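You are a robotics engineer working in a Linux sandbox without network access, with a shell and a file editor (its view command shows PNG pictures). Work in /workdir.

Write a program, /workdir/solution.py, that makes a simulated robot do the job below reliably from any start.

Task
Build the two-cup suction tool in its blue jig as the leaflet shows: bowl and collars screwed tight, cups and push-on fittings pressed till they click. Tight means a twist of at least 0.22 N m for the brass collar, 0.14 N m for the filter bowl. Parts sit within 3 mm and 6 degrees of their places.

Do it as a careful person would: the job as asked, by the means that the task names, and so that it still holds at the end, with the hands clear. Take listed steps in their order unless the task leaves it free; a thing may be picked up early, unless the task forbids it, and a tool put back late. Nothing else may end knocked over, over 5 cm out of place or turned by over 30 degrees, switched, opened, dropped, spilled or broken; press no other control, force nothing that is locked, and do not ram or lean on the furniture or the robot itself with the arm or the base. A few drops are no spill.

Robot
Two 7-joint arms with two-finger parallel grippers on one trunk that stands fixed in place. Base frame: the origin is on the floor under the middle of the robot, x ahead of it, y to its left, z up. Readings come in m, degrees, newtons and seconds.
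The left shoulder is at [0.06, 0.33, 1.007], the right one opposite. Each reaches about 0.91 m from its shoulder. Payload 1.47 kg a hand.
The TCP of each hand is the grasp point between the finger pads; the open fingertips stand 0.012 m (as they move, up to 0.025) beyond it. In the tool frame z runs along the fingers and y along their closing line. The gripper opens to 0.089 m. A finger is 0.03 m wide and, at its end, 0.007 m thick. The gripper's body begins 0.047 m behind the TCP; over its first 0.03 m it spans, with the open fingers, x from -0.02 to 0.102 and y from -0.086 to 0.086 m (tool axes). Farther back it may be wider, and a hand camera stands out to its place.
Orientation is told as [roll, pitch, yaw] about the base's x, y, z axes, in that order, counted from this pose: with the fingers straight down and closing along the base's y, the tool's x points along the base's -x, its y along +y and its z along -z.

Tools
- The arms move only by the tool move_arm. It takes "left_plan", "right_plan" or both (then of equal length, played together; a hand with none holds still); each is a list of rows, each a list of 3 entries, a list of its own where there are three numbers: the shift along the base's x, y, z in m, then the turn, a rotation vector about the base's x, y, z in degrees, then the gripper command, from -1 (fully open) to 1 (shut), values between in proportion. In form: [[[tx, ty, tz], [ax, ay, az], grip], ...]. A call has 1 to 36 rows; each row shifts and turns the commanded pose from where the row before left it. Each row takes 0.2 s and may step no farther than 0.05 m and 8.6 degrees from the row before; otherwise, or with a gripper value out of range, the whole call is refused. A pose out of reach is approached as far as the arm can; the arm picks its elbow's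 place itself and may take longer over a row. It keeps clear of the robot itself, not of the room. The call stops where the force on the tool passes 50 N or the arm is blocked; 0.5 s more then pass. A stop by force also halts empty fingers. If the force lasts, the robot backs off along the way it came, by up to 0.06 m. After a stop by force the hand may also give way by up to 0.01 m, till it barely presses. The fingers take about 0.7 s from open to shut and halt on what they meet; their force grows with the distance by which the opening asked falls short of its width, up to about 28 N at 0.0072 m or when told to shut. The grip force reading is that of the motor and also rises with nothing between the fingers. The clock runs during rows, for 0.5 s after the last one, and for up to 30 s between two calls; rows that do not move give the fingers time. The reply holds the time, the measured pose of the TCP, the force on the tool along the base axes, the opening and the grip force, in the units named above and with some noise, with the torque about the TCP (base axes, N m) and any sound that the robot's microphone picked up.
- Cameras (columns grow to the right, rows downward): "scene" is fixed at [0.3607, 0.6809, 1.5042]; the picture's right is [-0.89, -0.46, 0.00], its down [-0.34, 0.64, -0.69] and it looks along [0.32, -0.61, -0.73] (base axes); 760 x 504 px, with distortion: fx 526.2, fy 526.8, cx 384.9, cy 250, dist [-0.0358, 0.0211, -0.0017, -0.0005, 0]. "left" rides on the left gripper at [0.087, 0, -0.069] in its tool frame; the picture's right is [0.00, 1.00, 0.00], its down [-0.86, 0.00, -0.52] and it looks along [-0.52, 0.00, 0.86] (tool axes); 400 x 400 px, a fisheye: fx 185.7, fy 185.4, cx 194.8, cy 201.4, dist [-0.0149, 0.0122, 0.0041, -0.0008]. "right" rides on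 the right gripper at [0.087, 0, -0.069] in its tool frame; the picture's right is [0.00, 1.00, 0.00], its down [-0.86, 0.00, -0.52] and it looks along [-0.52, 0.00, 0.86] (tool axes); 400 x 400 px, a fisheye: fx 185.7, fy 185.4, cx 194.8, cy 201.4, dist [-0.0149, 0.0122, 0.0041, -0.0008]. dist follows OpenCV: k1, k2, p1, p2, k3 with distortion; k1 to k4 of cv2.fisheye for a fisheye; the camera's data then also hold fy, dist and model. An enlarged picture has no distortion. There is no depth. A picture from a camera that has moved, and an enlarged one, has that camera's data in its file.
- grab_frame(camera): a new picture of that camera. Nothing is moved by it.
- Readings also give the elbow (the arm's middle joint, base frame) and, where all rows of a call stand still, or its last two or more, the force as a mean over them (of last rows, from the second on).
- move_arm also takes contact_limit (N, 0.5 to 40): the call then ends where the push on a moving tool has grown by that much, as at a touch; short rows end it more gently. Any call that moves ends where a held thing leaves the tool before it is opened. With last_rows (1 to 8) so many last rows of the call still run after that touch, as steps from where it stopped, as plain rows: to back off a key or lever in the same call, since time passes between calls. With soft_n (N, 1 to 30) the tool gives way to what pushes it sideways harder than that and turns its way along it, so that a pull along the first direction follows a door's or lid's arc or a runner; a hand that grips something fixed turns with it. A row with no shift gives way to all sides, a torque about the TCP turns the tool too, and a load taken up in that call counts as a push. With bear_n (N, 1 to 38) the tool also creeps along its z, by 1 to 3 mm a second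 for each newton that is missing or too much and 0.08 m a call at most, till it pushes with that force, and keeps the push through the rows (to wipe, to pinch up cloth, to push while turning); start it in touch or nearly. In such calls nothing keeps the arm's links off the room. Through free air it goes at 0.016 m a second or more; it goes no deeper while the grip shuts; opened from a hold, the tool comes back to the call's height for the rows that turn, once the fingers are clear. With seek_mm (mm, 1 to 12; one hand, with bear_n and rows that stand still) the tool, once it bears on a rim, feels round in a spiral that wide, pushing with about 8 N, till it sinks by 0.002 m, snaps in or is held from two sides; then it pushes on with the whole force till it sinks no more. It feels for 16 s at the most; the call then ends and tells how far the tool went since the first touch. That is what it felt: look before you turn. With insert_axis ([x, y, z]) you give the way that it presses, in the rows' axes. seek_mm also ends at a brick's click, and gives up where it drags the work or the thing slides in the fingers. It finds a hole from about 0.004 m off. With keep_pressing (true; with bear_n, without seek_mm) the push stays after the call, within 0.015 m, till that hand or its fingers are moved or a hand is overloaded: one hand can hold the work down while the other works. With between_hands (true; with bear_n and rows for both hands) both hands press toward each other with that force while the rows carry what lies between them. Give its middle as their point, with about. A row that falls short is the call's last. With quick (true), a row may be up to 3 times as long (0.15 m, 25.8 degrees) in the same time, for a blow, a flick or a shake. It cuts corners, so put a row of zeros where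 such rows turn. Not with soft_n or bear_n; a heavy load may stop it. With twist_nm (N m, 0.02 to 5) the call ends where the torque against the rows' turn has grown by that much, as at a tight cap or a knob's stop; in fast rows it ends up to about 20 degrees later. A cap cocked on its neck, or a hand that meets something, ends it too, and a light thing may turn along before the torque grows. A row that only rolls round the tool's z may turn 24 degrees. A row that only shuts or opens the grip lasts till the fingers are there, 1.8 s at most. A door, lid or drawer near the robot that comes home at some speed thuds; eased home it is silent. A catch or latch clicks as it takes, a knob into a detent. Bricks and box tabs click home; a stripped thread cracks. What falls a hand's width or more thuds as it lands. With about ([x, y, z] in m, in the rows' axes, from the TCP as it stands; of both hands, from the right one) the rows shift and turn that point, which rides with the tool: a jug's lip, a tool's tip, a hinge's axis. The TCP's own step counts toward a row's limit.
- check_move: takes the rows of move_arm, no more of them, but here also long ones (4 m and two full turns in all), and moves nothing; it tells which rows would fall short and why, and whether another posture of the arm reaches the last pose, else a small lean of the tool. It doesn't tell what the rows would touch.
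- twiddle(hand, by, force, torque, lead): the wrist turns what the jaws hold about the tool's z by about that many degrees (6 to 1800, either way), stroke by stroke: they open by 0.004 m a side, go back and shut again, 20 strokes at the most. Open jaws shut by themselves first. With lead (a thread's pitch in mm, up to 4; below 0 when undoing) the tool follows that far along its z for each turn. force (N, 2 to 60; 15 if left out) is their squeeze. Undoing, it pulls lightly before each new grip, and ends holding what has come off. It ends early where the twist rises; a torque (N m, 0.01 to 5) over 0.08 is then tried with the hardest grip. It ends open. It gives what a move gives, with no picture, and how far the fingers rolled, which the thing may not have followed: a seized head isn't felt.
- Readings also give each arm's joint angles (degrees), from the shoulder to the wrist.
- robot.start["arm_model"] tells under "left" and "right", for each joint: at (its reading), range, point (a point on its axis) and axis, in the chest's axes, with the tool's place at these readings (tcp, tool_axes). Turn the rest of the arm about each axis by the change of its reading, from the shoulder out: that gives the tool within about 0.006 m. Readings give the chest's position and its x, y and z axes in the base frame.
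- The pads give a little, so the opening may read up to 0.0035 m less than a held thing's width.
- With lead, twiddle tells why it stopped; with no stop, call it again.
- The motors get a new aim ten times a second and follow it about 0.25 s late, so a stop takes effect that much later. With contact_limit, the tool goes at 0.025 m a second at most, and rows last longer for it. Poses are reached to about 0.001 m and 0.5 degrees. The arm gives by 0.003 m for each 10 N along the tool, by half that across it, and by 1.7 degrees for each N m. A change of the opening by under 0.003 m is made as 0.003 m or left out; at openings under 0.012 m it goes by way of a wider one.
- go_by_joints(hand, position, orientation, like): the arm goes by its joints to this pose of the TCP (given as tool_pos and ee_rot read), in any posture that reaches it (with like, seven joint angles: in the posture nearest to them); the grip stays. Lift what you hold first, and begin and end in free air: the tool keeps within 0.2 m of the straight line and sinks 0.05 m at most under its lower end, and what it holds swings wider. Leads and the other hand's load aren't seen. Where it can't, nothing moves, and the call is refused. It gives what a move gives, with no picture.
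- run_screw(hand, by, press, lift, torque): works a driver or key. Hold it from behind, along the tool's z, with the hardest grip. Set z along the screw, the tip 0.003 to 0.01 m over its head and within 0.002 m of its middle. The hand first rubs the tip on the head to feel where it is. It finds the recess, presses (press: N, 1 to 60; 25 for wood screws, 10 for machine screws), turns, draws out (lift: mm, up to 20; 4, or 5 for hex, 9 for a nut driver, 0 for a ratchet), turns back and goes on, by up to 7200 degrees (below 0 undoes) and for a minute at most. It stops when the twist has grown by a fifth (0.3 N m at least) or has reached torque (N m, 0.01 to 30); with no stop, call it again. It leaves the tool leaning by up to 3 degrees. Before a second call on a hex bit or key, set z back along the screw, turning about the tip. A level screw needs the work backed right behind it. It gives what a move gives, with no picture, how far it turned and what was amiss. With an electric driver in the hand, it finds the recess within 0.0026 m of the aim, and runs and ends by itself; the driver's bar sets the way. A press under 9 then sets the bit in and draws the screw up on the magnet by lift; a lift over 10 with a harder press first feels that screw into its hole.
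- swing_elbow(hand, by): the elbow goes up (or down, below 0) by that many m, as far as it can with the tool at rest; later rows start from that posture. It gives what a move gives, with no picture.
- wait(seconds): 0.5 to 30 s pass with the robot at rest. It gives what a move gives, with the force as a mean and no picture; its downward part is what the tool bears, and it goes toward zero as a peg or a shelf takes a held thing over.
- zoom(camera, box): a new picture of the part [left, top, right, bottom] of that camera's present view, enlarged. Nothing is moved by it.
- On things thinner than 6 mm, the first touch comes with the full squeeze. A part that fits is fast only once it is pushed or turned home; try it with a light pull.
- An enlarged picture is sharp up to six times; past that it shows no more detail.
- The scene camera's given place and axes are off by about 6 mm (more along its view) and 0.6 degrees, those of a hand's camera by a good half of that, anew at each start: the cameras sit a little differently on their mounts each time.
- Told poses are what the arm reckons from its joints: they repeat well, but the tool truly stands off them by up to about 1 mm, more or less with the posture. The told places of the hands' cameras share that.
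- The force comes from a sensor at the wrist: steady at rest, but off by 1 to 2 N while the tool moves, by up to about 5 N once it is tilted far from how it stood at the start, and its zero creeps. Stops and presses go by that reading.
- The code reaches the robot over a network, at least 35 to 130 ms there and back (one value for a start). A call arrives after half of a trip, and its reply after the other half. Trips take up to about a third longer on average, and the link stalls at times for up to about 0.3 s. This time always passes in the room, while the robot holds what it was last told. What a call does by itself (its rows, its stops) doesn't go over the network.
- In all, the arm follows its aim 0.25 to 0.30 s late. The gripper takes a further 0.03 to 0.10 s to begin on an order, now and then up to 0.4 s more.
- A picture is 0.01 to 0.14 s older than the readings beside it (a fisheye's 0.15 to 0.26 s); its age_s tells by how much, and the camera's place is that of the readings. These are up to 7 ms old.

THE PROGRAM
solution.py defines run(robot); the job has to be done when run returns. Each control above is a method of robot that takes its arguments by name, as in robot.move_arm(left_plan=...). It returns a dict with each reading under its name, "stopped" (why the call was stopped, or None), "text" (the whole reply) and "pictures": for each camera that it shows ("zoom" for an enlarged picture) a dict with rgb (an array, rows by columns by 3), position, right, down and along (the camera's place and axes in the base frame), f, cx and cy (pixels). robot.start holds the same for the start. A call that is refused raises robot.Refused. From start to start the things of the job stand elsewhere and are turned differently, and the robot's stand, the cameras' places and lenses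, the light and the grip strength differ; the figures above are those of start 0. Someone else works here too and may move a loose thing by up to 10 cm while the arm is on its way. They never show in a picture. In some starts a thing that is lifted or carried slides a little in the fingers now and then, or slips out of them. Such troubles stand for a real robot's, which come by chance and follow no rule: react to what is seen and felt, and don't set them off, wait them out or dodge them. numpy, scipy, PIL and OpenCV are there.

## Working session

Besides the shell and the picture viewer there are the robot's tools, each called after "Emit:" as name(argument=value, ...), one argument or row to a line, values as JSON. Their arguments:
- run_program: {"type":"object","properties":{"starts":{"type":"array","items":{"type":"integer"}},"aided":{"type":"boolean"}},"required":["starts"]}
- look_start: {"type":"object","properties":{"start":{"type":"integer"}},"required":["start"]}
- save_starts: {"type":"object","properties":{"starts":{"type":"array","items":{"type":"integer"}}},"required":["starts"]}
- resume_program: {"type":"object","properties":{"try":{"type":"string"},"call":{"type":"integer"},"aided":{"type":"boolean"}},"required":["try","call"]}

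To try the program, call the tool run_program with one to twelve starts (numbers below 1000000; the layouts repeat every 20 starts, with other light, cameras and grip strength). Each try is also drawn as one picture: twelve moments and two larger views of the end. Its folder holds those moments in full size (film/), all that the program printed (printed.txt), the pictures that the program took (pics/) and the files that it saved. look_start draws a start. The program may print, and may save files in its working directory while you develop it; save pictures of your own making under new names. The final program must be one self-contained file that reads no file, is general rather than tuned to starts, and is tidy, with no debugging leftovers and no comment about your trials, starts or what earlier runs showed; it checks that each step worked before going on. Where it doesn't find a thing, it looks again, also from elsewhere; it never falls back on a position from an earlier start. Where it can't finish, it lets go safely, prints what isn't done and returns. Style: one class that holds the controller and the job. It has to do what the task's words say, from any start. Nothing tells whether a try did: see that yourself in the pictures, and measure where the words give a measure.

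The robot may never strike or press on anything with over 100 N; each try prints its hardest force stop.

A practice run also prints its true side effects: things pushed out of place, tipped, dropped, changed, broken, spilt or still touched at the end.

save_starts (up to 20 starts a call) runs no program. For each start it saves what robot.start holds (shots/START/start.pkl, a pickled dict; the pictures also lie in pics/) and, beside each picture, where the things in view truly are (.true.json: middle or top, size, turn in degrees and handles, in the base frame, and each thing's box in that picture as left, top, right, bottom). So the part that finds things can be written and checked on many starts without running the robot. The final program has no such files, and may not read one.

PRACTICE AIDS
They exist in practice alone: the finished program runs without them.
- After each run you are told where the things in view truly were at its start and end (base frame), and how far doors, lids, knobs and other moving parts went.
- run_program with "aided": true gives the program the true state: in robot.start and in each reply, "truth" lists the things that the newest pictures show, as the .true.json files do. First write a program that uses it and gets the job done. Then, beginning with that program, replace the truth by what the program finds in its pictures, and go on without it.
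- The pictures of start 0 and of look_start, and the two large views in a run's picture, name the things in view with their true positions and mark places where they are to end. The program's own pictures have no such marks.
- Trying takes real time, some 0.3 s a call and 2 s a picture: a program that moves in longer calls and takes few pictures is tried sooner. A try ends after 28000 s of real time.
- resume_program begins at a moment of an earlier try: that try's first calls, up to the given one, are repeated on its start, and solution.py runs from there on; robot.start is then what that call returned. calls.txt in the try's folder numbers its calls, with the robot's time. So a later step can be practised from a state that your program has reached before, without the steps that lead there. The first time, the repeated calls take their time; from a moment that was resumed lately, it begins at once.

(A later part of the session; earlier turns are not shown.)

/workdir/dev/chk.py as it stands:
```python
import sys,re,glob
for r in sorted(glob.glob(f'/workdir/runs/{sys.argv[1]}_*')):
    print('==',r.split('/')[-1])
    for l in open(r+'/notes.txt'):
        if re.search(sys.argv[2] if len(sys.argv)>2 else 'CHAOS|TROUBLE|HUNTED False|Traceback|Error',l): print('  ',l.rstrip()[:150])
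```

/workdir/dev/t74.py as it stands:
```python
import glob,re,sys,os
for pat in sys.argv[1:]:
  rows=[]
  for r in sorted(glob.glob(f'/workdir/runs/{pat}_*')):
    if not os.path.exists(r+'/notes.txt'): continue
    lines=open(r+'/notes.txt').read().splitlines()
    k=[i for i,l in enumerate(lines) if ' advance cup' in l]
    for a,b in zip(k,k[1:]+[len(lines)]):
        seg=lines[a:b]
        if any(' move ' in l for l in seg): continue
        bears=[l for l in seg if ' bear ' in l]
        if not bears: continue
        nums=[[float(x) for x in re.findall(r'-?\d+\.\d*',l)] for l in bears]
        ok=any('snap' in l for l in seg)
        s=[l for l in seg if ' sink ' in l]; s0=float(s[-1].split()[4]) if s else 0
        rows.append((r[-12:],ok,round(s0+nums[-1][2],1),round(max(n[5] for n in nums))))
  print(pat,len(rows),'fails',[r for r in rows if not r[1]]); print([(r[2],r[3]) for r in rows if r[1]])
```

Emit:
run_program(
  starts=[141,142,151,159,162,204,146,152,153,154,157,155],
  aided=true,
)

```text
start 141: the program ran to its end; ended at 1562 s after 946 calls; force stops 0; side effects: none; picture: runs/069_start141/film.png
truly, at the start (base frame, m): guide bush middle [0.543, 0.132, 0.748], turned 31.0 degrees; stem spring middle [0.469, 0.242, 0.752], turned -93.0 degrees; stem sleeve middle [0.546, 0.048, 0.753], turned -41.0 degrees; guide bush middle [0.498, -0.098, 0.748], turned -116.0 degrees; stem spring middle [0.763, -0.048, 0.752], turned 107.0 degrees; stem sleeve middle [0.573, -0.122, 0.753], turned 101.0 degrees; filter element middle [0.65, 0.343, 0.755], turned -97.0 degrees; brass collar middle [0.771, 0.442, 0.746], turned -144.0 degrees; bellows cup middle [0.577, 0.44, 0.752], turned -58.0 degrees; brass collar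 middle [0.571, -0.054, 0.746], turned -42.0 degrees; bellows cup middle [0.718, -0.194, 0.752], turned 146.0 degrees; filter bowl middle [0.767, 0.128, 0.757], turned -62.0 degrees; vacuum sensor middle [0.645, -0.163, 0.752], turned 15.0 degrees; vacuum ejector middle [0.525, 0.302, 0.753], turned -67.0 degrees; bronze silencer middle [0.77, 0.196, 0.749], turned 46.0 degrees; tool bar middle [0.68, 0.14, 0.825], turned -90.0 degrees
truly, at the end (base frame, m): guide bush middle [0.681, 0.265, 0.814], turned 28.0 degrees; stem spring middle [0.681, 0.265, 0.834], turned -92.0 degrees; stem sleeve middle [0.681, 0.265, 0.859], turned -42.0 degrees; guide bush middle [0.68, 0.015, 0.814], turned -116.0 degrees; stem spring middle [0.68, 0.015, 0.834], turned 106.0 degrees; stem sleeve middle [0.68, 0.015, 0.859], turned 102.0 degrees; filter element middle [0.681, 0.2, 0.83], turned -98.0 degrees; brass collar middle [0.68, 0.265, 0.878], turned -154.0 degrees; bellows cup middle [0.68, 0.265, 0.897], turned -60.0 degrees; brass collar middle [0.68, 0.015, 0.878], turned -50.0 degrees; bellows cup middle [0.68, 0.015, 0.897], turned 148.0 degrees; filter bowl middle [0.68, 0.2, 0.83], turned 130.0 degrees; vacuum sensor middle [0.68, 0.14, 0.824], turned 85.0 degrees; vacuum ejector middle [0.68, 0.08, 0.824], turned 89.0 degrees; bronze silencer middle [0.68, 0.08, 0.846], turned 168.0 degrees
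The bowl is tight at 0.21 N m.
The collar is tight at 0.34 N m.
The collar is tight at 0.32 N m.
The suction tool is built.

start 142: the program ran to its end; ended at 1549 s after 951 calls; force stops 0; side effects: none; picture: runs/069_start142/film.png
truly, at the start (base frame, m): guide bush middle [0.638, 0.445, 0.748], turned -87.0 degrees; stem spring middle [0.55, 0.32, 0.752], turned 62.0 degrees; stem sleeve middle [0.723, 0.432, 0.753], turned -174.0 degrees; guide bush middle [0.57, -0.148, 0.748], turned 36.0 degrees; stem spring middle [0.571, 0.16, 0.752], turned -35.0 degrees; stem sleeve middle [0.809, -0.052, 0.753], turned -137.0 degrees; filter element middle [0.616, 0.265, 0.755], turned -177.0 degrees; brass collar middle [0.676, 0.253, 0.746], turned -146.0 degrees; bellows cup middle [0.641, 0.37, 0.752], turned -135.0 degrees; brass collar middle [0.619, 0.104, 0.746], turned -71.0 degrees; bellows cup middle [0.654, -0.094, 0.752], turned 50.0 degrees; filter bowl middle [0.859, 0.288, 0.757], turned -49.0 degrees; vacuum sensor middle [0.689, 0.15, 0.752], turned -126.0 degrees; vacuum ejector middle [0.751, -0.121, 0.753], turned -83.0 degrees; bronze silencer middle [0.677, 0.081, 0.749], turned 101.0 degrees
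truly, at the end (base frame, m): guide bush middle [0.78, 0.265, 0.814], turned -89.0 degrees; stem spring middle [0.781, 0.264, 0.834], turned 62.0 degrees; stem sleeve middle [0.781, 0.265, 0.859], turned -174.0 degrees; guide bush middle [0.78, 0.014, 0.814], turned 64.0 degrees; stem spring middle [0.78, 0.014, 0.834], turned -48.0 degrees; stem sleeve middle [0.78, 0.014, 0.859], turned -166.0 degrees; filter element middle [0.78, 0.2, 0.83], turned -161.0 degrees; brass collar middle [0.78, 0.265, 0.878], turned -157.0 degrees; bellows cup middle [0.78, 0.265, 0.897], turned -135.0 degrees; brass collar middle [0.78, 0.015, 0.878], turned -80.0 degrees; bellows cup middle [0.78, 0.015, 0.897], turned 46.0 degrees; filter bowl middle [0.78, 0.2, 0.83], turned -74.0 degrees; vacuum sensor middle [0.78, 0.14, 0.824], turned 105.0 degrees; vacuum ejector middle [0.78, 0.08, 0.824], turned 90.0 degrees; bronze silencer middle [0.78, 0.08, 0.846], turned -135.0 degrees
The bowl is tight at 0.21 N m.
The collar is tight at 0.47 N m.
The collar is tight at 0.32 N m.
The suction tool is built.

start 151: the program ran to its end; ended at 1731 s after 984 calls; force stops 0; side effects: none; picture: runs/069_start151/film.png
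truly, at the start (base frame, m): guide bush middle [0.589, 0.539, 0.748], turned -170.0 degrees; stem spring middle [0.537, 0.358, 0.752], turned -35.0 degrees; stem sleeve middle [0.608, 0.437, 0.753], turned -6.0 degrees; guide bush middle [0.565, -0.137, 0.748], turned 80.0 degrees; stem spring middle [0.467, -0.051, 0.752], turned -164.0 degrees; stem sleeve middle [0.734, -0.236, 0.753], turned -164.0 degrees; filter element middle [0.5, 0.115, 0.755], turned -11.0 degrees; brass collar middle [0.513, 0.498, 0.746], turned -88.0 degrees; bellows cup middle [0.783, 0.418, 0.752], turned 105.0 degrees; brass collar middle [0.489, 0.059, 0.746], turned 105.0 degrees; bellows cup middle [0.733, -0.079, 0.752], turned 131.0 degrees; filter bowl middle [0.549, -0.079, 0.757], turned 25.0 degrees; vacuum sensor middle [0.799, 0.191, 0.752], turned -57.0 degrees; vacuum ejector middle [0.607, -0.188, 0.753], turned 98.0 degrees; bronze silencer middle [0.595, 0.094, 0.749], turned 21.0 degrees; tool bar middle [0.68, 0.14, 0.825], turned -90.0 degrees
truly, at the end (base frame, m): guide bush middle [0.68, 0.265, 0.814], turned -170.0 degrees; stem spring middle [0.681, 0.264, 0.834], turned -36.0 degrees; stem sleeve middle [0.681, 0.265, 0.859], turned -5.0 degrees; guide bush middle [0.679, 0.015, 0.814], turned 81.0 degrees; stem spring middle [0.68, 0.015, 0.834], turned -164.0 degrees; stem sleeve middle [0.68, 0.015, 0.859], turned -165.0 degrees; filter element middle [0.68, 0.2, 0.83], turned -13.0 degrees; brass collar middle [0.68, 0.265, 0.878], turned -100.0 degrees; bellows cup middle [0.68, 0.265, 0.897], turned 105.0 degrees; brass collar middle [0.68, 0.015, 0.878], turned 98.0 degrees; bellows cup middle [0.68, 0.015, 0.897], turned 130.0 degrees;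 filter bowl middle [0.68, 0.2, 0.83], turned -111.0 degrees; vacuum sensor middle [0.68, 0.14, 0.824], turned 84.0 degrees; vacuum ejector middle [0.68, 0.08, 0.824], turned -90.0 degrees; bronze silencer middle [0.68, 0.08, 0.846], turned -63.0 degrees
The bowl is tight at 0.19 N m.
Trying again, as the fingers did not close on the bush.
Trying again, as the fingers did not close on the bush.
The collar is tight at 0.31 N m.
The collar is tight at 0.32 N m.
The suction tool is built.

start 159: the program ran to its end; ended at 1530 s after 892 calls; force stops 0; side effects: none; picture: runs/069_start159/film.png
truly, at the start (base frame, m): guide bush middle [0.574, 0.291, 0.748], turned -37.0 degrees; stem spring middle [0.714, 0.331, 0.752], turned -171.0 degrees; stem sleeve middle [0.508, 0.191, 0.753], turned -117.0 degrees; guide bush middle [0.523, 0.133, 0.748], turned -128.0 degrees; stem spring middle [0.696, -0.145, 0.752], turned -15.0 degrees; stem sleeve middle [0.646, -0.153, 0.753], turned 125.0 degrees; filter element middle [0.511, 0.385, 0.755], turned -177.0 degrees; brass collar middle [0.717, 0.464, 0.746], turned 80.0 degrees; bellows cup middle [0.568, 0.519, 0.752], turned 90.0 degrees; brass collar middle [0.491, -0.111, 0.746], turned -165.0 degrees; bellows cup middle [0.606, -0.295, 0.752], turned 157.0 degrees; filter bowl middle [0.747, 0.119, 0.757], turned -75.0 degrees; vacuum sensor middle [0.563, 0.052, 0.752], turned -124.0 degrees; vacuum ejector middle [0.617, -0.056, 0.753], turned 12.0 degrees; bronze silencer middle [0.771, -0.21, 0.749], turned 6.0 degrees; tool bar middle [0.68, 0.14, 0.825], turned -90.0 degrees
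truly, at the end (base frame, m): guide bush middle [0.68, 0.265, 0.814], turned -41.0 degrees; stem spring middle [0.68, 0.265, 0.834], turned -165.0 degrees; stem sleeve middle [0.68, 0.265, 0.859], turned -117.0 degrees; guide bush middle [0.68, 0.015, 0.814], turned -131.0 degrees; stem spring middle [0.68, 0.015, 0.834], turned -16.0 degrees; stem sleeve middle [0.68, 0.015, 0.859], turned 125.0 degrees; filter element middle [0.68, 0.2, 0.83], turned -177.0 degrees; brass collar middle [0.68, 0.265, 0.878], turned 70.0 degrees; bellows cup middle [0.68, 0.265, 0.897], turned 90.0 degrees; brass collar middle [0.68, 0.015, 0.878], turned -178.0 degrees; bellows cup middle [0.68, 0.015, 0.897], turned 158.0 degrees; filter bowl middle [0.68, 0.2, 0.83], turned 68.0 degrees; vacuum sensor middle [0.68, 0.14, 0.824], turned 80.0 degrees; vacuum ejector middle [0.68, 0.08, 0.824], turned -90.0 degrees; bronze silencer middle [0.68, 0.08, 0.846], turned -119.0 degrees
The bowl is tight at 0.20 N m.
The collar is tight at 0.37 N m.
The collar is tight at 0.47 N m.
The suction tool is built.

start 162: the program ran to its end; ended at 1547 s after 954 calls; force stops 0; side effects: none; picture: runs/069_start162/film.png
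truly, at the start (base frame, m): guide bush middle [0.638, 0.445, 0.748], turned -87.0 degrees; stem spring middle [0.55, 0.32, 0.752], turned 62.0 degrees; stem sleeve middle [0.723, 0.432, 0.753], turned -174.0 degrees; guide bush middle [0.57, -0.148, 0.748], turned 36.0 degrees; stem spring middle [0.571, 0.16, 0.752], turned -35.0 degrees; stem sleeve middle [0.809, -0.052, 0.753], turned -137.0 degrees; filter element middle [0.616, 0.265, 0.755], turned -177.0 degrees; brass collar middle [0.676, 0.253, 0.746], turned -146.0 degrees; bellows cup middle [0.641, 0.37, 0.752], turned -135.0 degrees; brass collar middle [0.619, 0.104, 0.746], turned -71.0 degrees; bellows cup middle [0.654, -0.094, 0.752], turned 50.0 degrees; filter bowl middle [0.859, 0.288, 0.757], turned -49.0 degrees; vacuum sensor middle [0.689, 0.15, 0.752], turned -126.0 degrees; vacuum ejector middle [0.751, -0.121, 0.753], turned -83.0 degrees; bronze silencer middle [0.677, 0.081, 0.749], turned 101.0 degrees
truly, at the end (base frame, m): guide bush middle [0.78, 0.264, 0.814], turned -89.0 degrees; stem spring middle [0.78, 0.265, 0.834], turned 63.0 degrees; stem sleeve middle [0.78, 0.265, 0.859], turned -174.0 degrees; guide bush middle [0.779, 0.015, 0.814], turned 65.0 degrees; stem spring middle [0.78, 0.014, 0.834], turned -48.0 degrees; stem sleeve middle [0.78, 0.014, 0.859], turned -166.0 degrees; filter element middle [0.78, 0.2, 0.83], turned -162.0 degrees; brass collar middle [0.78, 0.265, 0.878], turned -156.0 degrees; bellows cup middle [0.78, 0.265, 0.897], turned -135.0 degrees; brass collar middle [0.78, 0.015, 0.878], turned -83.0 degrees; bellows cup middle [0.78, 0.015, 0.897], turned 47.0 degrees; filter bowl middle [0.78, 0.2, 0.83], turned 173.0 degrees; vacuum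 sensor middle [0.78, 0.14, 0.824], turned 107.0 degrees; vacuum ejector middle [0.78, 0.08, 0.824], turned 90.0 degrees; bronze silencer middle [0.78, 0.08, 0.846], turned -137.0 degrees
The bowl is tight at 0.22 N m.
Trying again, as the fingers did not close on the bush.
The collar is tight at 0.44 N m.
The collar is tight at 0.42 N m.
The suction tool is built.

start 204: the program ran to its end; ended at 1424 s after 873 calls; force stops 0; side effects: none; picture: runs/069_start204/film.png
truly, at the start (base frame, m): guide bush middle [0.543, 0.186, 0.748], turned -25.0 degrees; stem spring middle [0.529, -0.027, 0.752], turned -34.0 degrees; stem sleeve middle [0.778, 0.137, 0.753], turned -3.0 degrees; guide bush middle [0.584, -0.032, 0.748], turned -171.0 degrees; stem spring middle [0.586, -0.315, 0.752], turned 97.0 degrees; stem sleeve middle [0.515, -0.24, 0.753], turned -41.0 degrees; filter element middle [0.564, 0.133, 0.755], turned -13.0 degrees; brass collar middle [0.594, 0.352, 0.746], turned 127.0 degrees; bellows cup middle [0.662, 0.473, 0.752], turned -31.0 degrees; brass collar middle [0.657, -0.341, 0.746], turned -42.0 degrees; bellows cup middle [0.489, -0.36, 0.752], turned 64.0 degrees; filter bowl middle [0.52, 0.355, 0.757], turned 118.0 degrees; vacuum sensor middle [0.783, -0.053, 0.752], turned 80.0 degrees; vacuum ejector middle [0.698, -0.189, 0.753], turned -117.0 degrees; bronze silencer middle [0.565, -0.173, 0.749], turned 166.0 degrees; tool bar middle [0.68, 0.04, 0.825], turned -90.0 degrees
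truly, at the end (base frame, m): guide bush middle [0.681, 0.165, 0.814], turned -34.0 degrees; stem spring middle [0.681, 0.165, 0.834], turned -33.0 degrees; stem sleeve middle [0.68, 0.165, 0.859], turned -4.0 degrees; guide bush middle [0.681, -0.085, 0.814], turned -167.0 degrees; stem spring middle [0.681, -0.085, 0.834], turned 103.0 degrees; stem sleeve middle [0.68, -0.085, 0.859], turned -30.0 degrees; filter element middle [0.681, 0.1, 0.83], turned -13.0 degrees; brass collar middle [0.68, 0.165, 0.878], turned 119.0 degrees; bellows cup middle [0.68, 0.165, 0.897], turned -30.0 degrees; brass collar middle [0.681, -0.085, 0.878], turned -52.0 degrees; bellows cup middle [0.681, -0.085, 0.897], turned 69.0 degrees; filter bowl middle [0.68, 0.1, 0.83], turned -97.0 degrees; vacuum sensor middle [0.68, 0.04, 0.824], turned -101.0 degrees; vacuum ejector middle [0.68, -0.02, 0.824], turned 90.0 degrees; bronze silencer middle [0.68, -0.02, 0.846], turned -45.0 degrees
The bowl is tight at 0.19 N m.
Trying again, as the right arm was stopped on its way: stopped in row 16 (right hand): the held thing left the tool; the commanded pose is now the measured one.
The collar is tight at 0.35 N m.
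The collar is tight at 0.32 N m.
The suction tool is built.

start 146: the program ran to its end; ended at 1485 s after 891 calls; force stops 0; side effects: none; picture: runs/069_start146/film.png
truly, at the start (base frame, m): guide bush middle [0.511, 0.413, 0.748], turned -141.0 degrees; stem spring middle [0.44, -0.041, 0.752], turned -51.0 degrees; stem sleeve middle [0.512, 0.055, 0.753], turned -176.0 degrees; guide bush middle [0.629, -0.221, 0.748], turned 162.0 degrees; stem spring middle [0.521, -0.29, 0.752], turned -85.0 degrees; stem sleeve middle [0.753, -0.351, 0.753], turned 54.0 degrees; filter element middle [0.477, 0.15, 0.755], turned -109.0 degrees; brass collar middle [0.727, 0.097, 0.746], turned 143.0 degrees; bellows cup middle [0.601, 0.292, 0.752], turned -29.0 degrees; brass collar middle [0.456, -0.3, 0.746], turned 179.0 degrees; bellows cup middle [0.53, -0.232, 0.752], turned -2.0 degrees; filter bowl middle [0.554, -0.154, 0.757], turned 155.0 degrees; vacuum sensor middle [0.426, 0.242, 0.752], turned -109.0 degrees; vacuum ejector middle [0.721, -0.033, 0.753], turned 129.0 degrees; bronze silencer middle [0.398, -0.073, 0.749], turned -91.0 degrees; tool bar middle [0.63, -0.01, 0.825], turned -90.0 degrees
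truly, at the end (base frame, m): guide bush middle [0.63, 0.115, 0.814], turned -144.0 degrees; stem spring middle [0.63, 0.114, 0.834], turned -51.0 degrees; stem sleeve middle [0.63, 0.115, 0.859], turned -176.0 degrees; guide bush middle [0.63, -0.135, 0.814], turned -55.0 degrees; stem spring middle [0.63, -0.135, 0.834], turned -84.0 degrees; stem sleeve middle [0.63, -0.135, 0.859], turned 48.0 degrees; filter element middle [0.63, 0.05, 0.83], turned -103.0 degrees; brass collar middle [0.63, 0.115, 0.878], turned 132.0 degrees; bellows cup middle [0.63, 0.115, 0.897], turned -30.0 degrees; brass collar middle [0.63, -0.135, 0.878], turned 171.0 degrees; bellows cup middle [0.63, -0.135, 0.897], turned 0.0 degrees; filter bowl middle [0.63, 0.05, 0.83], turned -146.0 degrees; vacuum sensor middle [0.63, -0.01, 0.824], turned 105.0 degrees; vacuum ejector middle [0.63, -0.07, 0.824], turned 90.0 degrees; bronze silencer middle [0.63, -0.07, 0.846], turned 135.0 degrees
Trying again, as the right arm was stopped on its way: stopped in row 23 (right hand): the held thing left the tool; the commanded pose is now the measured one.
The bowl is tight at 0.20 N m.
Trying again, as the right arm was stopped on its way: stopped in row 4 (right hand): the held thing left the tool; the commanded pose is now the measured one.
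Trying again, as the right arm was stopped on its way: stopped in row 9 (right hand): the held thing left the tool; the commanded pose is now the measured one.
The collar is tight at 0.38 N m.
The collar is tight at 0.33 N m.
The suction tool is built.

start 152: the program ran to its end; ended at 1565 s after 1002 calls; force stops 0; side effects: none; picture: runs/069_start152/film.png
truly, at the start (base frame, m): guide bush middle [0.598, 0.143, 0.748], turned -147.0 degrees; stem spring middle [0.559, 0.207, 0.752], turned 24.0 degrees; stem sleeve middle [0.548, 0.402, 0.753], turned 34.0 degrees; guide bush middle [0.718, -0.365, 0.748], turned -88.0 degrees; stem spring middle [0.541, -0.117, 0.752], turned -50.0 degrees; stem sleeve middle [0.606, 0.034, 0.753], turned 33.0 degrees; filter element middle [0.537, 0.095, 0.755], turned 168.0 degrees; brass collar middle [0.627, 0.351, 0.746], turned -97.0 degrees; bellows cup middle [0.752, 0.355, 0.752], turned 164.0 degrees; brass collar middle [0.538, -0.222, 0.746], turned -84.0 degrees; bellows cup middle [0.647, -0.211, 0.752], turned -95.0 degrees; filter bowl middle [0.56, 0.347, 0.757], turned 95.0 degrees; vacuum sensor middle [0.629, 0.234, 0.752], turned 80.0 degrees; vacuum ejector middle [0.633, -0.075, 0.753], turned -6.0 degrees; bronze silencer middle [0.768, -0.18, 0.749], turned 132.0 degrees; tool bar middle [0.73, 0.09, 0.825], turned -90.0 degrees
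truly, at the end (base frame, m): guide bush middle [0.73, 0.215, 0.814], turned -151.0 degrees; stem spring middle [0.73, 0.214, 0.834], turned 22.0 degrees; stem sleeve middle [0.73, 0.215, 0.859], turned 33.0 degrees; guide bush middle [0.729, -0.035, 0.814], turned -89.0 degrees; stem spring middle [0.73, -0.036, 0.834], turned -43.0 degrees; stem sleeve middle [0.73, -0.035, 0.859], turned 34.0 degrees; filter element middle [0.73, 0.15, 0.83], turned 138.0 degrees; brass collar middle [0.73, 0.215, 0.878], turned -106.0 degrees; bellows cup middle [0.73, 0.215, 0.897], turned 166.0 degrees; brass collar middle [0.73, -0.035, 0.878], turned -96.0 degrees; bellows cup middle [0.73, -0.035, 0.897], turned -90.0 degrees; filter bowl middle [0.73, 0.15, 0.83], turned -80.0 degrees; vacuum sensor middle [0.73, 0.09, 0.824], turned -90.0 degrees; vacuum ejector middle [0.73, 0.03, 0.824], turned -91.0 degrees; bronze silencer middle [0.73, 0.03, 0.846], turned -64.0 degrees
The bowl is tight at 0.19 N m.
Trying again, as the left arm was stopped on its way: stopped in row 10 (left hand): the held thing left the tool; the commanded pose is now the measured one.
The collar is tight at 0.31 N m.
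The collar is tight at 0.48 N m.
The suction tool is built.

start 153: the program ran to its end; ended at 1446 s after 899 calls; force stops 0; side effects: none; picture: runs/069_start153/film.png
truly, at the start (base frame, m): guide bush middle [0.798, 0.011, 0.748], turned -144.0 degrees; stem spring middle [0.476, 0.1, 0.752], turned -116.0 degrees; stem sleeve middle [0.725, 0.376, 0.753], turned -129.0 degrees; guide bush middle [0.477, -0.044, 0.748], turned -131.0 degrees; stem spring middle [0.514, -0.137, 0.752], turned 178.0 degrees; stem sleeve middle [0.666, -0.222, 0.753], turned 61.0 degrees; filter element middle [0.591, 0.186, 0.755], turned 153.0 degrees; brass collar middle [0.572, 0.266, 0.746], turned 5.0 degrees; bellows cup middle [0.496, 0.251, 0.752], turned -74.0 degrees; brass collar middle [0.497, -0.333, 0.746], turned 42.0 degrees; bellows cup middle [0.702, -0.294, 0.752], turned 167.0 degrees; filter bowl middle [0.556, -0.005, 0.757], turned -26.0 degrees; vacuum sensor middle [0.589, -0.254, 0.752], turned -126.0 degrees; vacuum ejector middle [0.597, 0.07, 0.753], turned -51.0 degrees; bronze silencer middle [0.642, -0.398, 0.749], turned -41.0 degrees; tool bar middle [0.68, 0.04, 0.825], turned -90.0 degrees
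truly, at the end (base frame, m): guide bush middle [0.68, 0.165, 0.814], turned -126.0 degrees; stem spring middle [0.68, 0.165, 0.834], turned -116.0 degrees; stem sleeve middle [0.679, 0.165, 0.859], turned -129.0 degrees; guide bush middle [0.68, -0.085, 0.814], turned -135.0 degrees; stem spring middle [0.68, -0.084, 0.834], turned 176.0 degrees; stem sleeve middle [0.68, -0.085, 0.859], turned 61.0 degrees; filter element middle [0.68, 0.1, 0.83], turned 153.0 degrees; brass collar middle [0.68, 0.165, 0.878], turned -1.0 degrees; bellows cup middle [0.68, 0.165, 0.897], turned -73.0 degrees; brass collar middle [0.68, -0.085, 0.878], turned 33.0 degrees; bellows cup middle [0.68, -0.085, 0.897], turned 165.0 degrees; filter bowl middle [0.68, 0.1, 0.83], turned 74.0 degrees; vacuum sensor middle [0.68, 0.04, 0.824], turned 107.0 degrees; vacuum ejector middle [0.68, -0.02, 0.824], turned 90.0 degrees; bronze silencer middle [0.68, -0.02, 0.846], turned 119.0 degrees
The bowl is tight at 0.19 N m.
The collar is tight at 0.29 N m.
The collar is tight at 0.38 N m.
Trying again, as the cup did not click.
The suction tool is built.

start 154: the program ran to its end; ended at 1393 s after 842 calls; force stops 0; side effects: none; picture: runs/069_start154/film.png
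truly, at the start (base frame, m): stem spring middle [0.505, 0.308, 0.752], turned -87.0 degrees; stem sleeve middle [0.42, 0.267, 0.753], turned 136.0 degrees; guide bush middle [0.75, -0.151, 0.748], turned -4.0 degrees; stem spring middle [0.722, -0.102, 0.752], turned 175.0 degrees; stem sleeve middle [0.555, 0.035, 0.753], turned 67.0 degrees; filter element middle [0.48, 0.092, 0.755], turned 168.0 degrees; brass collar middle [0.524, 0.212, 0.746], turned -81.0 degrees; bellows cup middle [0.625, 0.494, 0.752], turned 110.0 degrees; brass collar middle [0.551, -0.121, 0.746], turned -87.0 degrees; bellows cup middle [0.761, -0.243, 0.752], turned -173.0 degrees; filter bowl middle [0.455, 0.013, 0.757], turned -162.0 degrees; vacuum sensor middle [0.737, 0.226, 0.752], turned 65.0 degrees; vacuum ejector middle [0.564, 0.306, 0.753], turned 60.0 degrees; bronze silencer middle [0.52, -0.03, 0.749], turned -90.0 degrees; tool bar middle [0.63, 0.09, 0.825], turned -90.0 degrees
truly, at the end (base frame, m): guide bush middle [0.63, 0.215, 0.814], turned -2.0 degrees; stem spring middle [0.63, 0.215, 0.834], turned -87.0 degrees; stem sleeve middle [0.63, 0.215, 0.859], turned 136.0 degrees; guide bush middle [0.63, -0.035, 0.814], turned 6.0 degrees; stem spring middle [0.63, -0.035, 0.834], turned 174.0 degrees; stem sleeve middle [0.63, -0.035, 0.859], turned 66.0 degrees; filter element middle [0.63, 0.15, 0.83], turned 168.0 degrees; brass collar middle [0.63, 0.215, 0.878], turned -91.0 degrees; bellows cup middle [0.63, 0.215, 0.897], turned 111.0 degrees; brass collar middle [0.63, -0.035, 0.878], turned -98.0 degrees; bellows cup middle [0.63, -0.035, 0.897], turned -172.0 degrees; filter bowl middle [0.63, 0.15, 0.83], turned -112.0 degrees; vacuum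 sensor middle [0.63, 0.09, 0.824], turned 64.0 degrees; vacuum ejector middle [0.63, 0.03, 0.824], turned -90.0 degrees; bronze silencer middle [0.63, 0.03, 0.846], turned 102.0 degrees
The bowl is tight at 0.20 N m.
The collar is tight at 0.33 N m.
The collar is tight at 0.43 N m.
The suction tool is built.

start 157: the program ran to its end; ended at 1414 s after 849 calls; force stops 0; side effects: none; picture: runs/069_start157/film.png
truly, at the start (base frame, m): guide bush middle [0.599, 0.224, 0.748], turned 53.0 degrees; stem spring middle [0.592, -0.02, 0.752], turned -82.0 degrees; stem sleeve middle [0.525, 0.11, 0.753], turned 159.0 degrees; guide bush middle [0.662, -0.269, 0.748], turned -97.0 degrees; stem spring middle [0.488, -0.212, 0.752], turned 97.0 degrees; stem sleeve middle [0.536, -0.111, 0.753], turned 159.0 degrees; filter element middle [0.573, 0.167, 0.755], turned 69.0 degrees; brass collar middle [0.787, 0.28, 0.746], turned 168.0 degrees; bellows cup middle [0.79, 0.45, 0.752], turned 43.0 degrees; brass collar middle [0.509, -0.334, 0.746], turned 26.0 degrees; bellows cup middle [0.701, -0.179, 0.752], turned 172.0 degrees; filter bowl middle [0.511, 0.217, 0.757], turned -85.0 degrees; vacuum sensor middle [0.544, -0.265, 0.752], turned 56.0 degrees; vacuum ejector middle [0.552, -0.167, 0.753], turned -16.0 degrees; bronze silencer middle [0.774, -0.32, 0.749], turned 56.0 degrees; tool bar middle [0.68, 0.04, 0.825], turned -90.0 degrees
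truly, at the end (base frame, m): guide bush middle [0.681, 0.165, 0.814], turned 57.0 degrees; stem spring middle [0.681, 0.165, 0.834], turned -83.0 degrees; stem sleeve middle [0.68, 0.166, 0.859], turned 159.0 degrees; guide bush middle [0.68, -0.084, 0.814], turned -100.0 degrees; stem sleeve middle [0.68, -0.084, 0.859], turned 159.0 degrees; filter element middle [0.68, 0.101, 0.83], turned 70.0 degrees; brass collar middle [0.68, 0.166, 0.878], turned 156.0 degrees; bellows cup middle [0.68, 0.166, 0.897], turned 43.0 degrees; brass collar middle [0.68, -0.084, 0.878], turned 14.0 degrees; bellows cup middle [0.68, -0.084, 0.897], turned 169.0 degrees; filter bowl middle [0.68, 0.101, 0.83], turned 144.0 degrees; vacuum sensor middle [0.68, 0.041, 0.824], turned -135.0 degrees; vacuum ejector middle [0.68, -0.019, 0.824], turned -90.0 degrees; bronze silencer middle [0.68, -0.019, 0.846], turned -69.0 degrees
The bowl is tight at 0.21 N m.
Trying again, as the right arm was stopped on its way: stopped in row 17 (right hand): the held thing left the tool; the commanded pose is now the measured one.
Trying again, as the fingers did not close on the silencer.
The collar is tight at 0.36 N m.
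The collar is tight at 0.51 N m.
The suction tool is built.

start 155: the program ran to its end; ended at 1616 s after 993 calls; force stops 0; side effects: none; picture: runs/069_start155/film.png
truly, at the start (base frame, m): guide bush middle [0.6, 0.402, 0.748], turned 19.0 degrees; stem spring middle [0.569, 0.081, 0.752], turned 106.0 degrees; stem sleeve middle [0.821, 0.114, 0.753], turned -69.0 degrees; guide bush middle [0.51, -0.195, 0.748], turned -84.0 degrees; stem spring middle [0.559, -0.244, 0.752], turned 61.0 degrees; stem sleeve middle [0.595, -0.008, 0.753], turned -37.0 degrees; filter element middle [0.53, 0.128, 0.755], turned -21.0 degrees; brass collar middle [0.699, 0.503, 0.746], turned 80.0 degrees; bellows cup middle [0.777, 0.293, 0.752], turned 124.0 degrees; brass collar middle [0.568, -0.182, 0.746], turned 64.0 degrees; bellows cup middle [0.741, -0.153, 0.752], turned -133.0 degrees; filter bowl middle [0.569, 0.484, 0.757], turned 125.0 degrees; vacuum sensor middle [0.59, 0.226, 0.752], turned 166.0 degrees; vacuum ejector middle [0.589, -0.103, 0.753], turned 69.0 degrees; bronze silencer middle [0.646, 0.09, 0.749], turned -101.0 degrees
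truly, at the end (base frame, m): guide bush middle [0.729, 0.216, 0.814], turned 14.0 degrees; stem spring middle [0.729, 0.215, 0.834], turned 109.0 degrees; stem sleeve middle [0.729, -0.035, 0.859], turned -74.0 degrees; guide bush middle [0.729, -0.035, 0.814], turned -70.0 degrees; stem spring middle [0.729, -0.035, 0.834], turned 59.0 degrees; stem sleeve middle [0.729, 0.215, 0.859], turned -38.0 degrees; filter element middle [0.729, 0.151, 0.83], turned -49.0 degrees; brass collar middle [0.73, 0.215, 0.878], turned 72.0 degrees; bellows cup middle [0.73, 0.215, 0.897], turned 126.0 degrees; brass collar middle [0.73, -0.035, 0.878], turned 52.0 degrees; bellows cup middle [0.73, -0.035, 0.897], turned -129.0 degrees; filter bowl middle [0.73, 0.15, 0.83], turned -84.0 degrees; vacuum sensor middle [0.73, 0.09, 0.824], turned -74.0 degrees; vacuum ejector middle [0.73, 0.03, 0.824], turned -90.0 degrees; bronze silencer middle [0.73, 0.03, 0.846], turned 98.0 degrees
Trying again, as the fingers did not close on the sleeve.
The bowl is tight at 0.21 N m.
The collar is tight at 0.39 N m.
The collar is tight at 0.33 N m.
Trying again, as the cup did not click.
Trying again, as the cup did not click.
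The suction tool is built.
```

```bash
cd /workdir; ls; ls runs | tail -5; grep -h "LEANT\|blocked" runs/069*/notes.txt | head -40
```

```text
dev
pics
runs
shots
solution.py
start0
069_start155
069_start157
069_start159
069_start162
069_start204
379 626 STOP stopped in row 5 (left hand): the arm was blocked (hand on something outside); the commanded pose is now the measured one
938 1548 STOP stopped in row 6 (right hand): the arm was blocked; the commanded pose is now the measured one
463 786 STOP stopped in row 5 (left hand): the arm was blocked; the commanded pose is now the measured one
922 1648 STOP stopped in row 6 (right hand): the arm was blocked; the commanded pose is now the measured one
815 1345 STOP stopped in row 4 (left hand): the arm was blocked; the commanded pose is now the measured one
920 1533 STOP stopped in row 6 (right hand): the arm was blocked; the commanded pose is now the measured one
955 1569 STOP stopped in row 6 (right hand): the arm was blocked; the commanded pose is now the measured one
884 1516 STOP stopped in row 6 (right hand): the arm was blocked; the commanded pose is now the measured one
866 1412 STOP stopped in row 5 (right hand): the arm was blocked; the commanded pose is now the measured one
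```

```bash
cd /workdir; python3 dev/t74.py 069 | tail -40; python3 dev/chk.py 069 "did not" | head -40
```

```text
069 27 fails [('069_start153', False, -2.2, 31), ('069_start155', False, -2.8, 27), ('069_start155', False, -2.2, 27)]
[(0.8, 32), (2.0, 27), (-0.3, 20), (0.2, 17), (-0.3, 23), (-1.3, 31), (0.3, 26), (-0.4, 23), (-0.0, 16), (-0.0, 17), (-2.2, 24), (0.3, 27), (-1.2, 26), (0.2, 24), (-1.4, 19), (-2.3, 25), (-1.1, 13), (-1.6, 18), (-1.1, 22), (0.6, 27), (-0.3, 20), (0.1, 19), (-0.5, 27), (1.2, 29)]
== 069_start141
== 069_start142
== 069_start146
== 069_start151
   510 858 TROUBLE the fingers did not close on the bush
   521 899 TROUBLE the fingers did not close on the bush
== 069_start152
== 069_start153
   817 1350 TROUBLE the cup did not click
== 069_start154
== 069_start155
   80 137 TROUBLE the fingers did not close on the sleeve
   922 1538 TROUBLE the cup did not click
   957 1575 TROUBLE the cup did not click
== 069_start157
   346 562 TROUBLE the fingers did not close on the silencer
== 069_start159
== 069_start162
   436 690 TROUBLE the fingers did not close on the bush
== 069_start204
```

```bash
cd /workdir; for d in runs/069*; do grep -H -B3 -A3 "blocked" $d/notes.txt | cut -c1-220; done | head -120
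```

```text
runs/069_start141/notes.txt-376 625 bear [-0.3 -0.3 -0.4] [-2.008 -0.401 26.303]
runs/069_start141/notes.txt-377 626 bear [-0.5 -0.7 -0.5] [-2.108  0.1   28.103]
runs/069_start141/notes.txt-378 626 bear [-0.8 -0.6 -0.7] [-0.911 -1.2   30.205]
runs/069_start141/notes.txt:379 626 STOP stopped in row 5 (left hand): the arm was blocked (hand on something outside); the commanded pose is now the measured one
runs/069_start141/notes.txt-379 626 HEARD ['heard: snap']
runs/069_start141/notes.txt-380 630 advance silencer 11
runs/069_start141/notes.txt-380 630 move right silencer [  0.566   0.188   0.77  215.408  45.   ] [  0.556   0.199   0.771 360.    -45.   ] 4.03
--
runs/069_start141/notes.txt-935 1546 bear [-0.4  0.  -0.5] [-0.12   0.193 23.383]
runs/069_start141/notes.txt-936 1547 bear [-0.4  0.  -0.5] [-1.221  0.193 25.282]
runs/069_start141/notes.txt-937 1548 bear [-0.2  0.1 -0.7] [-1.522 -0.906 27.381]
runs/069_start141/notes.txt:938 1548 STOP stopped in row 6 (right hand): the arm was blocked; the commanded pose is now the measured one
runs/069_start141/notes.txt-938 1548 HEARD ['heard: snap']
runs/069_start141/notes.txt-939 1550 STOP stopped in row 1 (right hand): the held thing left the tool; the commanded pose is now the measured one
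runs/069_start141/notes.txt-943 1556 bar 723 [0.493 0.605 0.155 0.    0.    0.   ] 0.899
runs/069_start151/notes.txt-460 784 bear [ 0.6  0.1 -0.8] [ 2.156 -0.622 23.587]
runs/069_start151/notes.txt-461 786 bear [ 0.6  0.1 -0.8] [ 1.459 -0.222 25.786]
runs/069_start151/notes.txt-462 786 bear [ 0.8  0.  -0.8] [ 0.359  0.178 28.386]
runs/069_start151/notes.txt:463 786 STOP stopped in row 5 (left hand): the arm was blocked; the commanded pose is now the measured one
runs/069_start151/notes.txt-463 786 HEARD ['heard: snap']
runs/069_start151/notes.txt-464 790 advance bush 11
runs/069_start151/notes.txt-464 790 move left bush [  0.565  -0.137   0.769 150.     10.   ] [  0.68    0.014   0.835 150.     10.   ] 2.367
--
runs/069_start151/notes.txt-919 1646 bear [-0.2 -0.3 -0.4] [-2.293 -0.995 23.492]
runs/069_start151/notes.txt-920 1647 bear [-0.2 -0.4 -0.7] [-1.491 -0.994 25.388]
runs/069_start151/notes.txt-921 1648 bear [-0.4 -0.4 -0.7] [-0.091 -0.595 26.186]
runs/069_start151/notes.txt:922 1648 STOP stopped in row 6 (right hand): the arm was blocked; the commanded pose is now the measured one
runs/069_start151/notes.txt-922 1648 HEARD ['heard: snap']
runs/069_start151/notes.txt-923 1650 STOP stopped in row 1 (right hand): the held thing left the tool; the commanded pose is now the measured one
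runs/069_start151/notes.txt-924 1653 advance cup 1
runs/069_start153/notes.txt-812 1344 bear [ 0.  -1.2 -3.2] [-0.897 -1.702 26.895]
runs/069_start153/notes.txt-813 1345 bear [-0.1 -1.2 -3.3] [-0.997 -2.702 28.795]
runs/069_start153/notes.txt-814 1345 bear [-0.2 -1.2 -3.4] [-0.497 -1.802 31.194]
runs/069_start153/notes.txt:815 1345 STOP stopped in row 4 (left hand): the arm was blocked; the commanded pose is now the measured one
runs/069_start153/notes.txt-816 1347 STOP stopped in row 1 (left hand): the held thing left the tool; the commanded pose is now the measured one
runs/069_start153/notes.txt-817 1350 TROUBLE the cup did not click
runs/069_start153/notes.txt-818 1350 inspect cup 0.878 1.384
runs/069_start155/notes.txt-917 1532 bear [ 0.8 -3.4 -4. ] [ 1.674 -5.895 24.033]
runs/069_start155/notes.txt-918 1532 bear [ 0.8 -3.5 -4.2] [ 1.071 -5.893 25.235]
runs/069_start155/notes.txt-919 1533 bear [ 0.7 -3.5 -4.3] [ 1.669 -6.194 26.84 ]
runs/069_start155/notes.txt:920 1533 STOP stopped in row 6 (right hand): the arm was blocked; the commanded pose is now the measured one
runs/069_start155/notes.txt-921 1536 STOP stopped in row 3 (right hand): the held thing left the tool; the commanded pose is now the measured one
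runs/069_start155/notes.txt-922 1538 TROUBLE the cup did not click
runs/069_start155/notes.txt-923 1538 inspect cup 0.877 1.701
--
runs/069_start155/notes.txt-952 1568 bear [ 1.3 -1.2 -3.7] [ 1.976 -2.814 23.541]
runs/069_start155/notes.txt-953 1568 bear [ 1.2 -1.5 -3.7] [ 3.67  -1.915 25.249]
runs/069_start155/notes.txt-954 1569 bear [ 1.3 -1.4 -3.8] [ 1.469 -3.414 27.349]
runs/069_start155/notes.txt:955 1569 STOP stopped in row 6 (right hand): the arm was blocked; the commanded pose is now the measured one
runs/069_start155/notes.txt-956 1572 STOP stopped in row 1 (right hand): the held thing left the tool; the commanded pose is now the measured one
runs/069_start155/notes.txt-957 1575 TROUBLE the cup did not click
runs/069_start155/notes.txt-958 1575 inspect cup 0.853 1.298
runs/069_start159/notes.txt-881 1514 bear [-0.4 -0.4 -0.3] [-1.007 -1.502 23.58 ]
runs/069_start159/notes.txt-882 1515 bear [-0.4 -0.4 -0.3] [-1.807 -1.204 25.578]
runs/069_start159/notes.txt-883 1516 bear [-0.5 -0.5 -0.4] [-0.708 -0.903 27.075]
runs/069_start159/notes.txt:884 1516 STOP stopped in row 6 (right hand): the arm was blocked; the commanded pose is now the measured one
runs/069_start159/notes.txt-884 1516 HEARD ['heard: snap']
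runs/069_start159/notes.txt-885 1518 STOP stopped in row 1 (right hand): the held thing left the tool; the commanded pose is now the measured one
runs/069_start159/notes.txt-889 1524 bar 726 [0.031 0.094 0.085 0.    0.    0.   ] 0.883
runs/069_start204/notes.txt-863 1410 bear [ 0.2 -0.1 -0.3] [-0.192 -0.598 24.774]
runs/069_start204/notes.txt-864 1411 bear [ 0.  -0.1 -0.4] [ 0.809 -0.297 26.571]
runs/069_start204/notes.txt-865 1412 bear [ 0.  -0.1 -0.4] [ 0.009  0.203 28.771]
runs/069_start204/notes.txt:866 1412 STOP stopped in row 5 (right hand): the arm was blocked; the commanded pose is now the measured one
runs/069_start204/notes.txt-866 1412 HEARD ['heard: snap']
runs/069_start204/notes.txt-867 1414 STOP stopped in row 1 (right hand): the held thing left the tool; the commanded pose is now the measured one
runs/069_start204/notes.txt-871 1418 bar 928 [0.629 0.074 0.196 0.    0.    0.   ] 0.895
```

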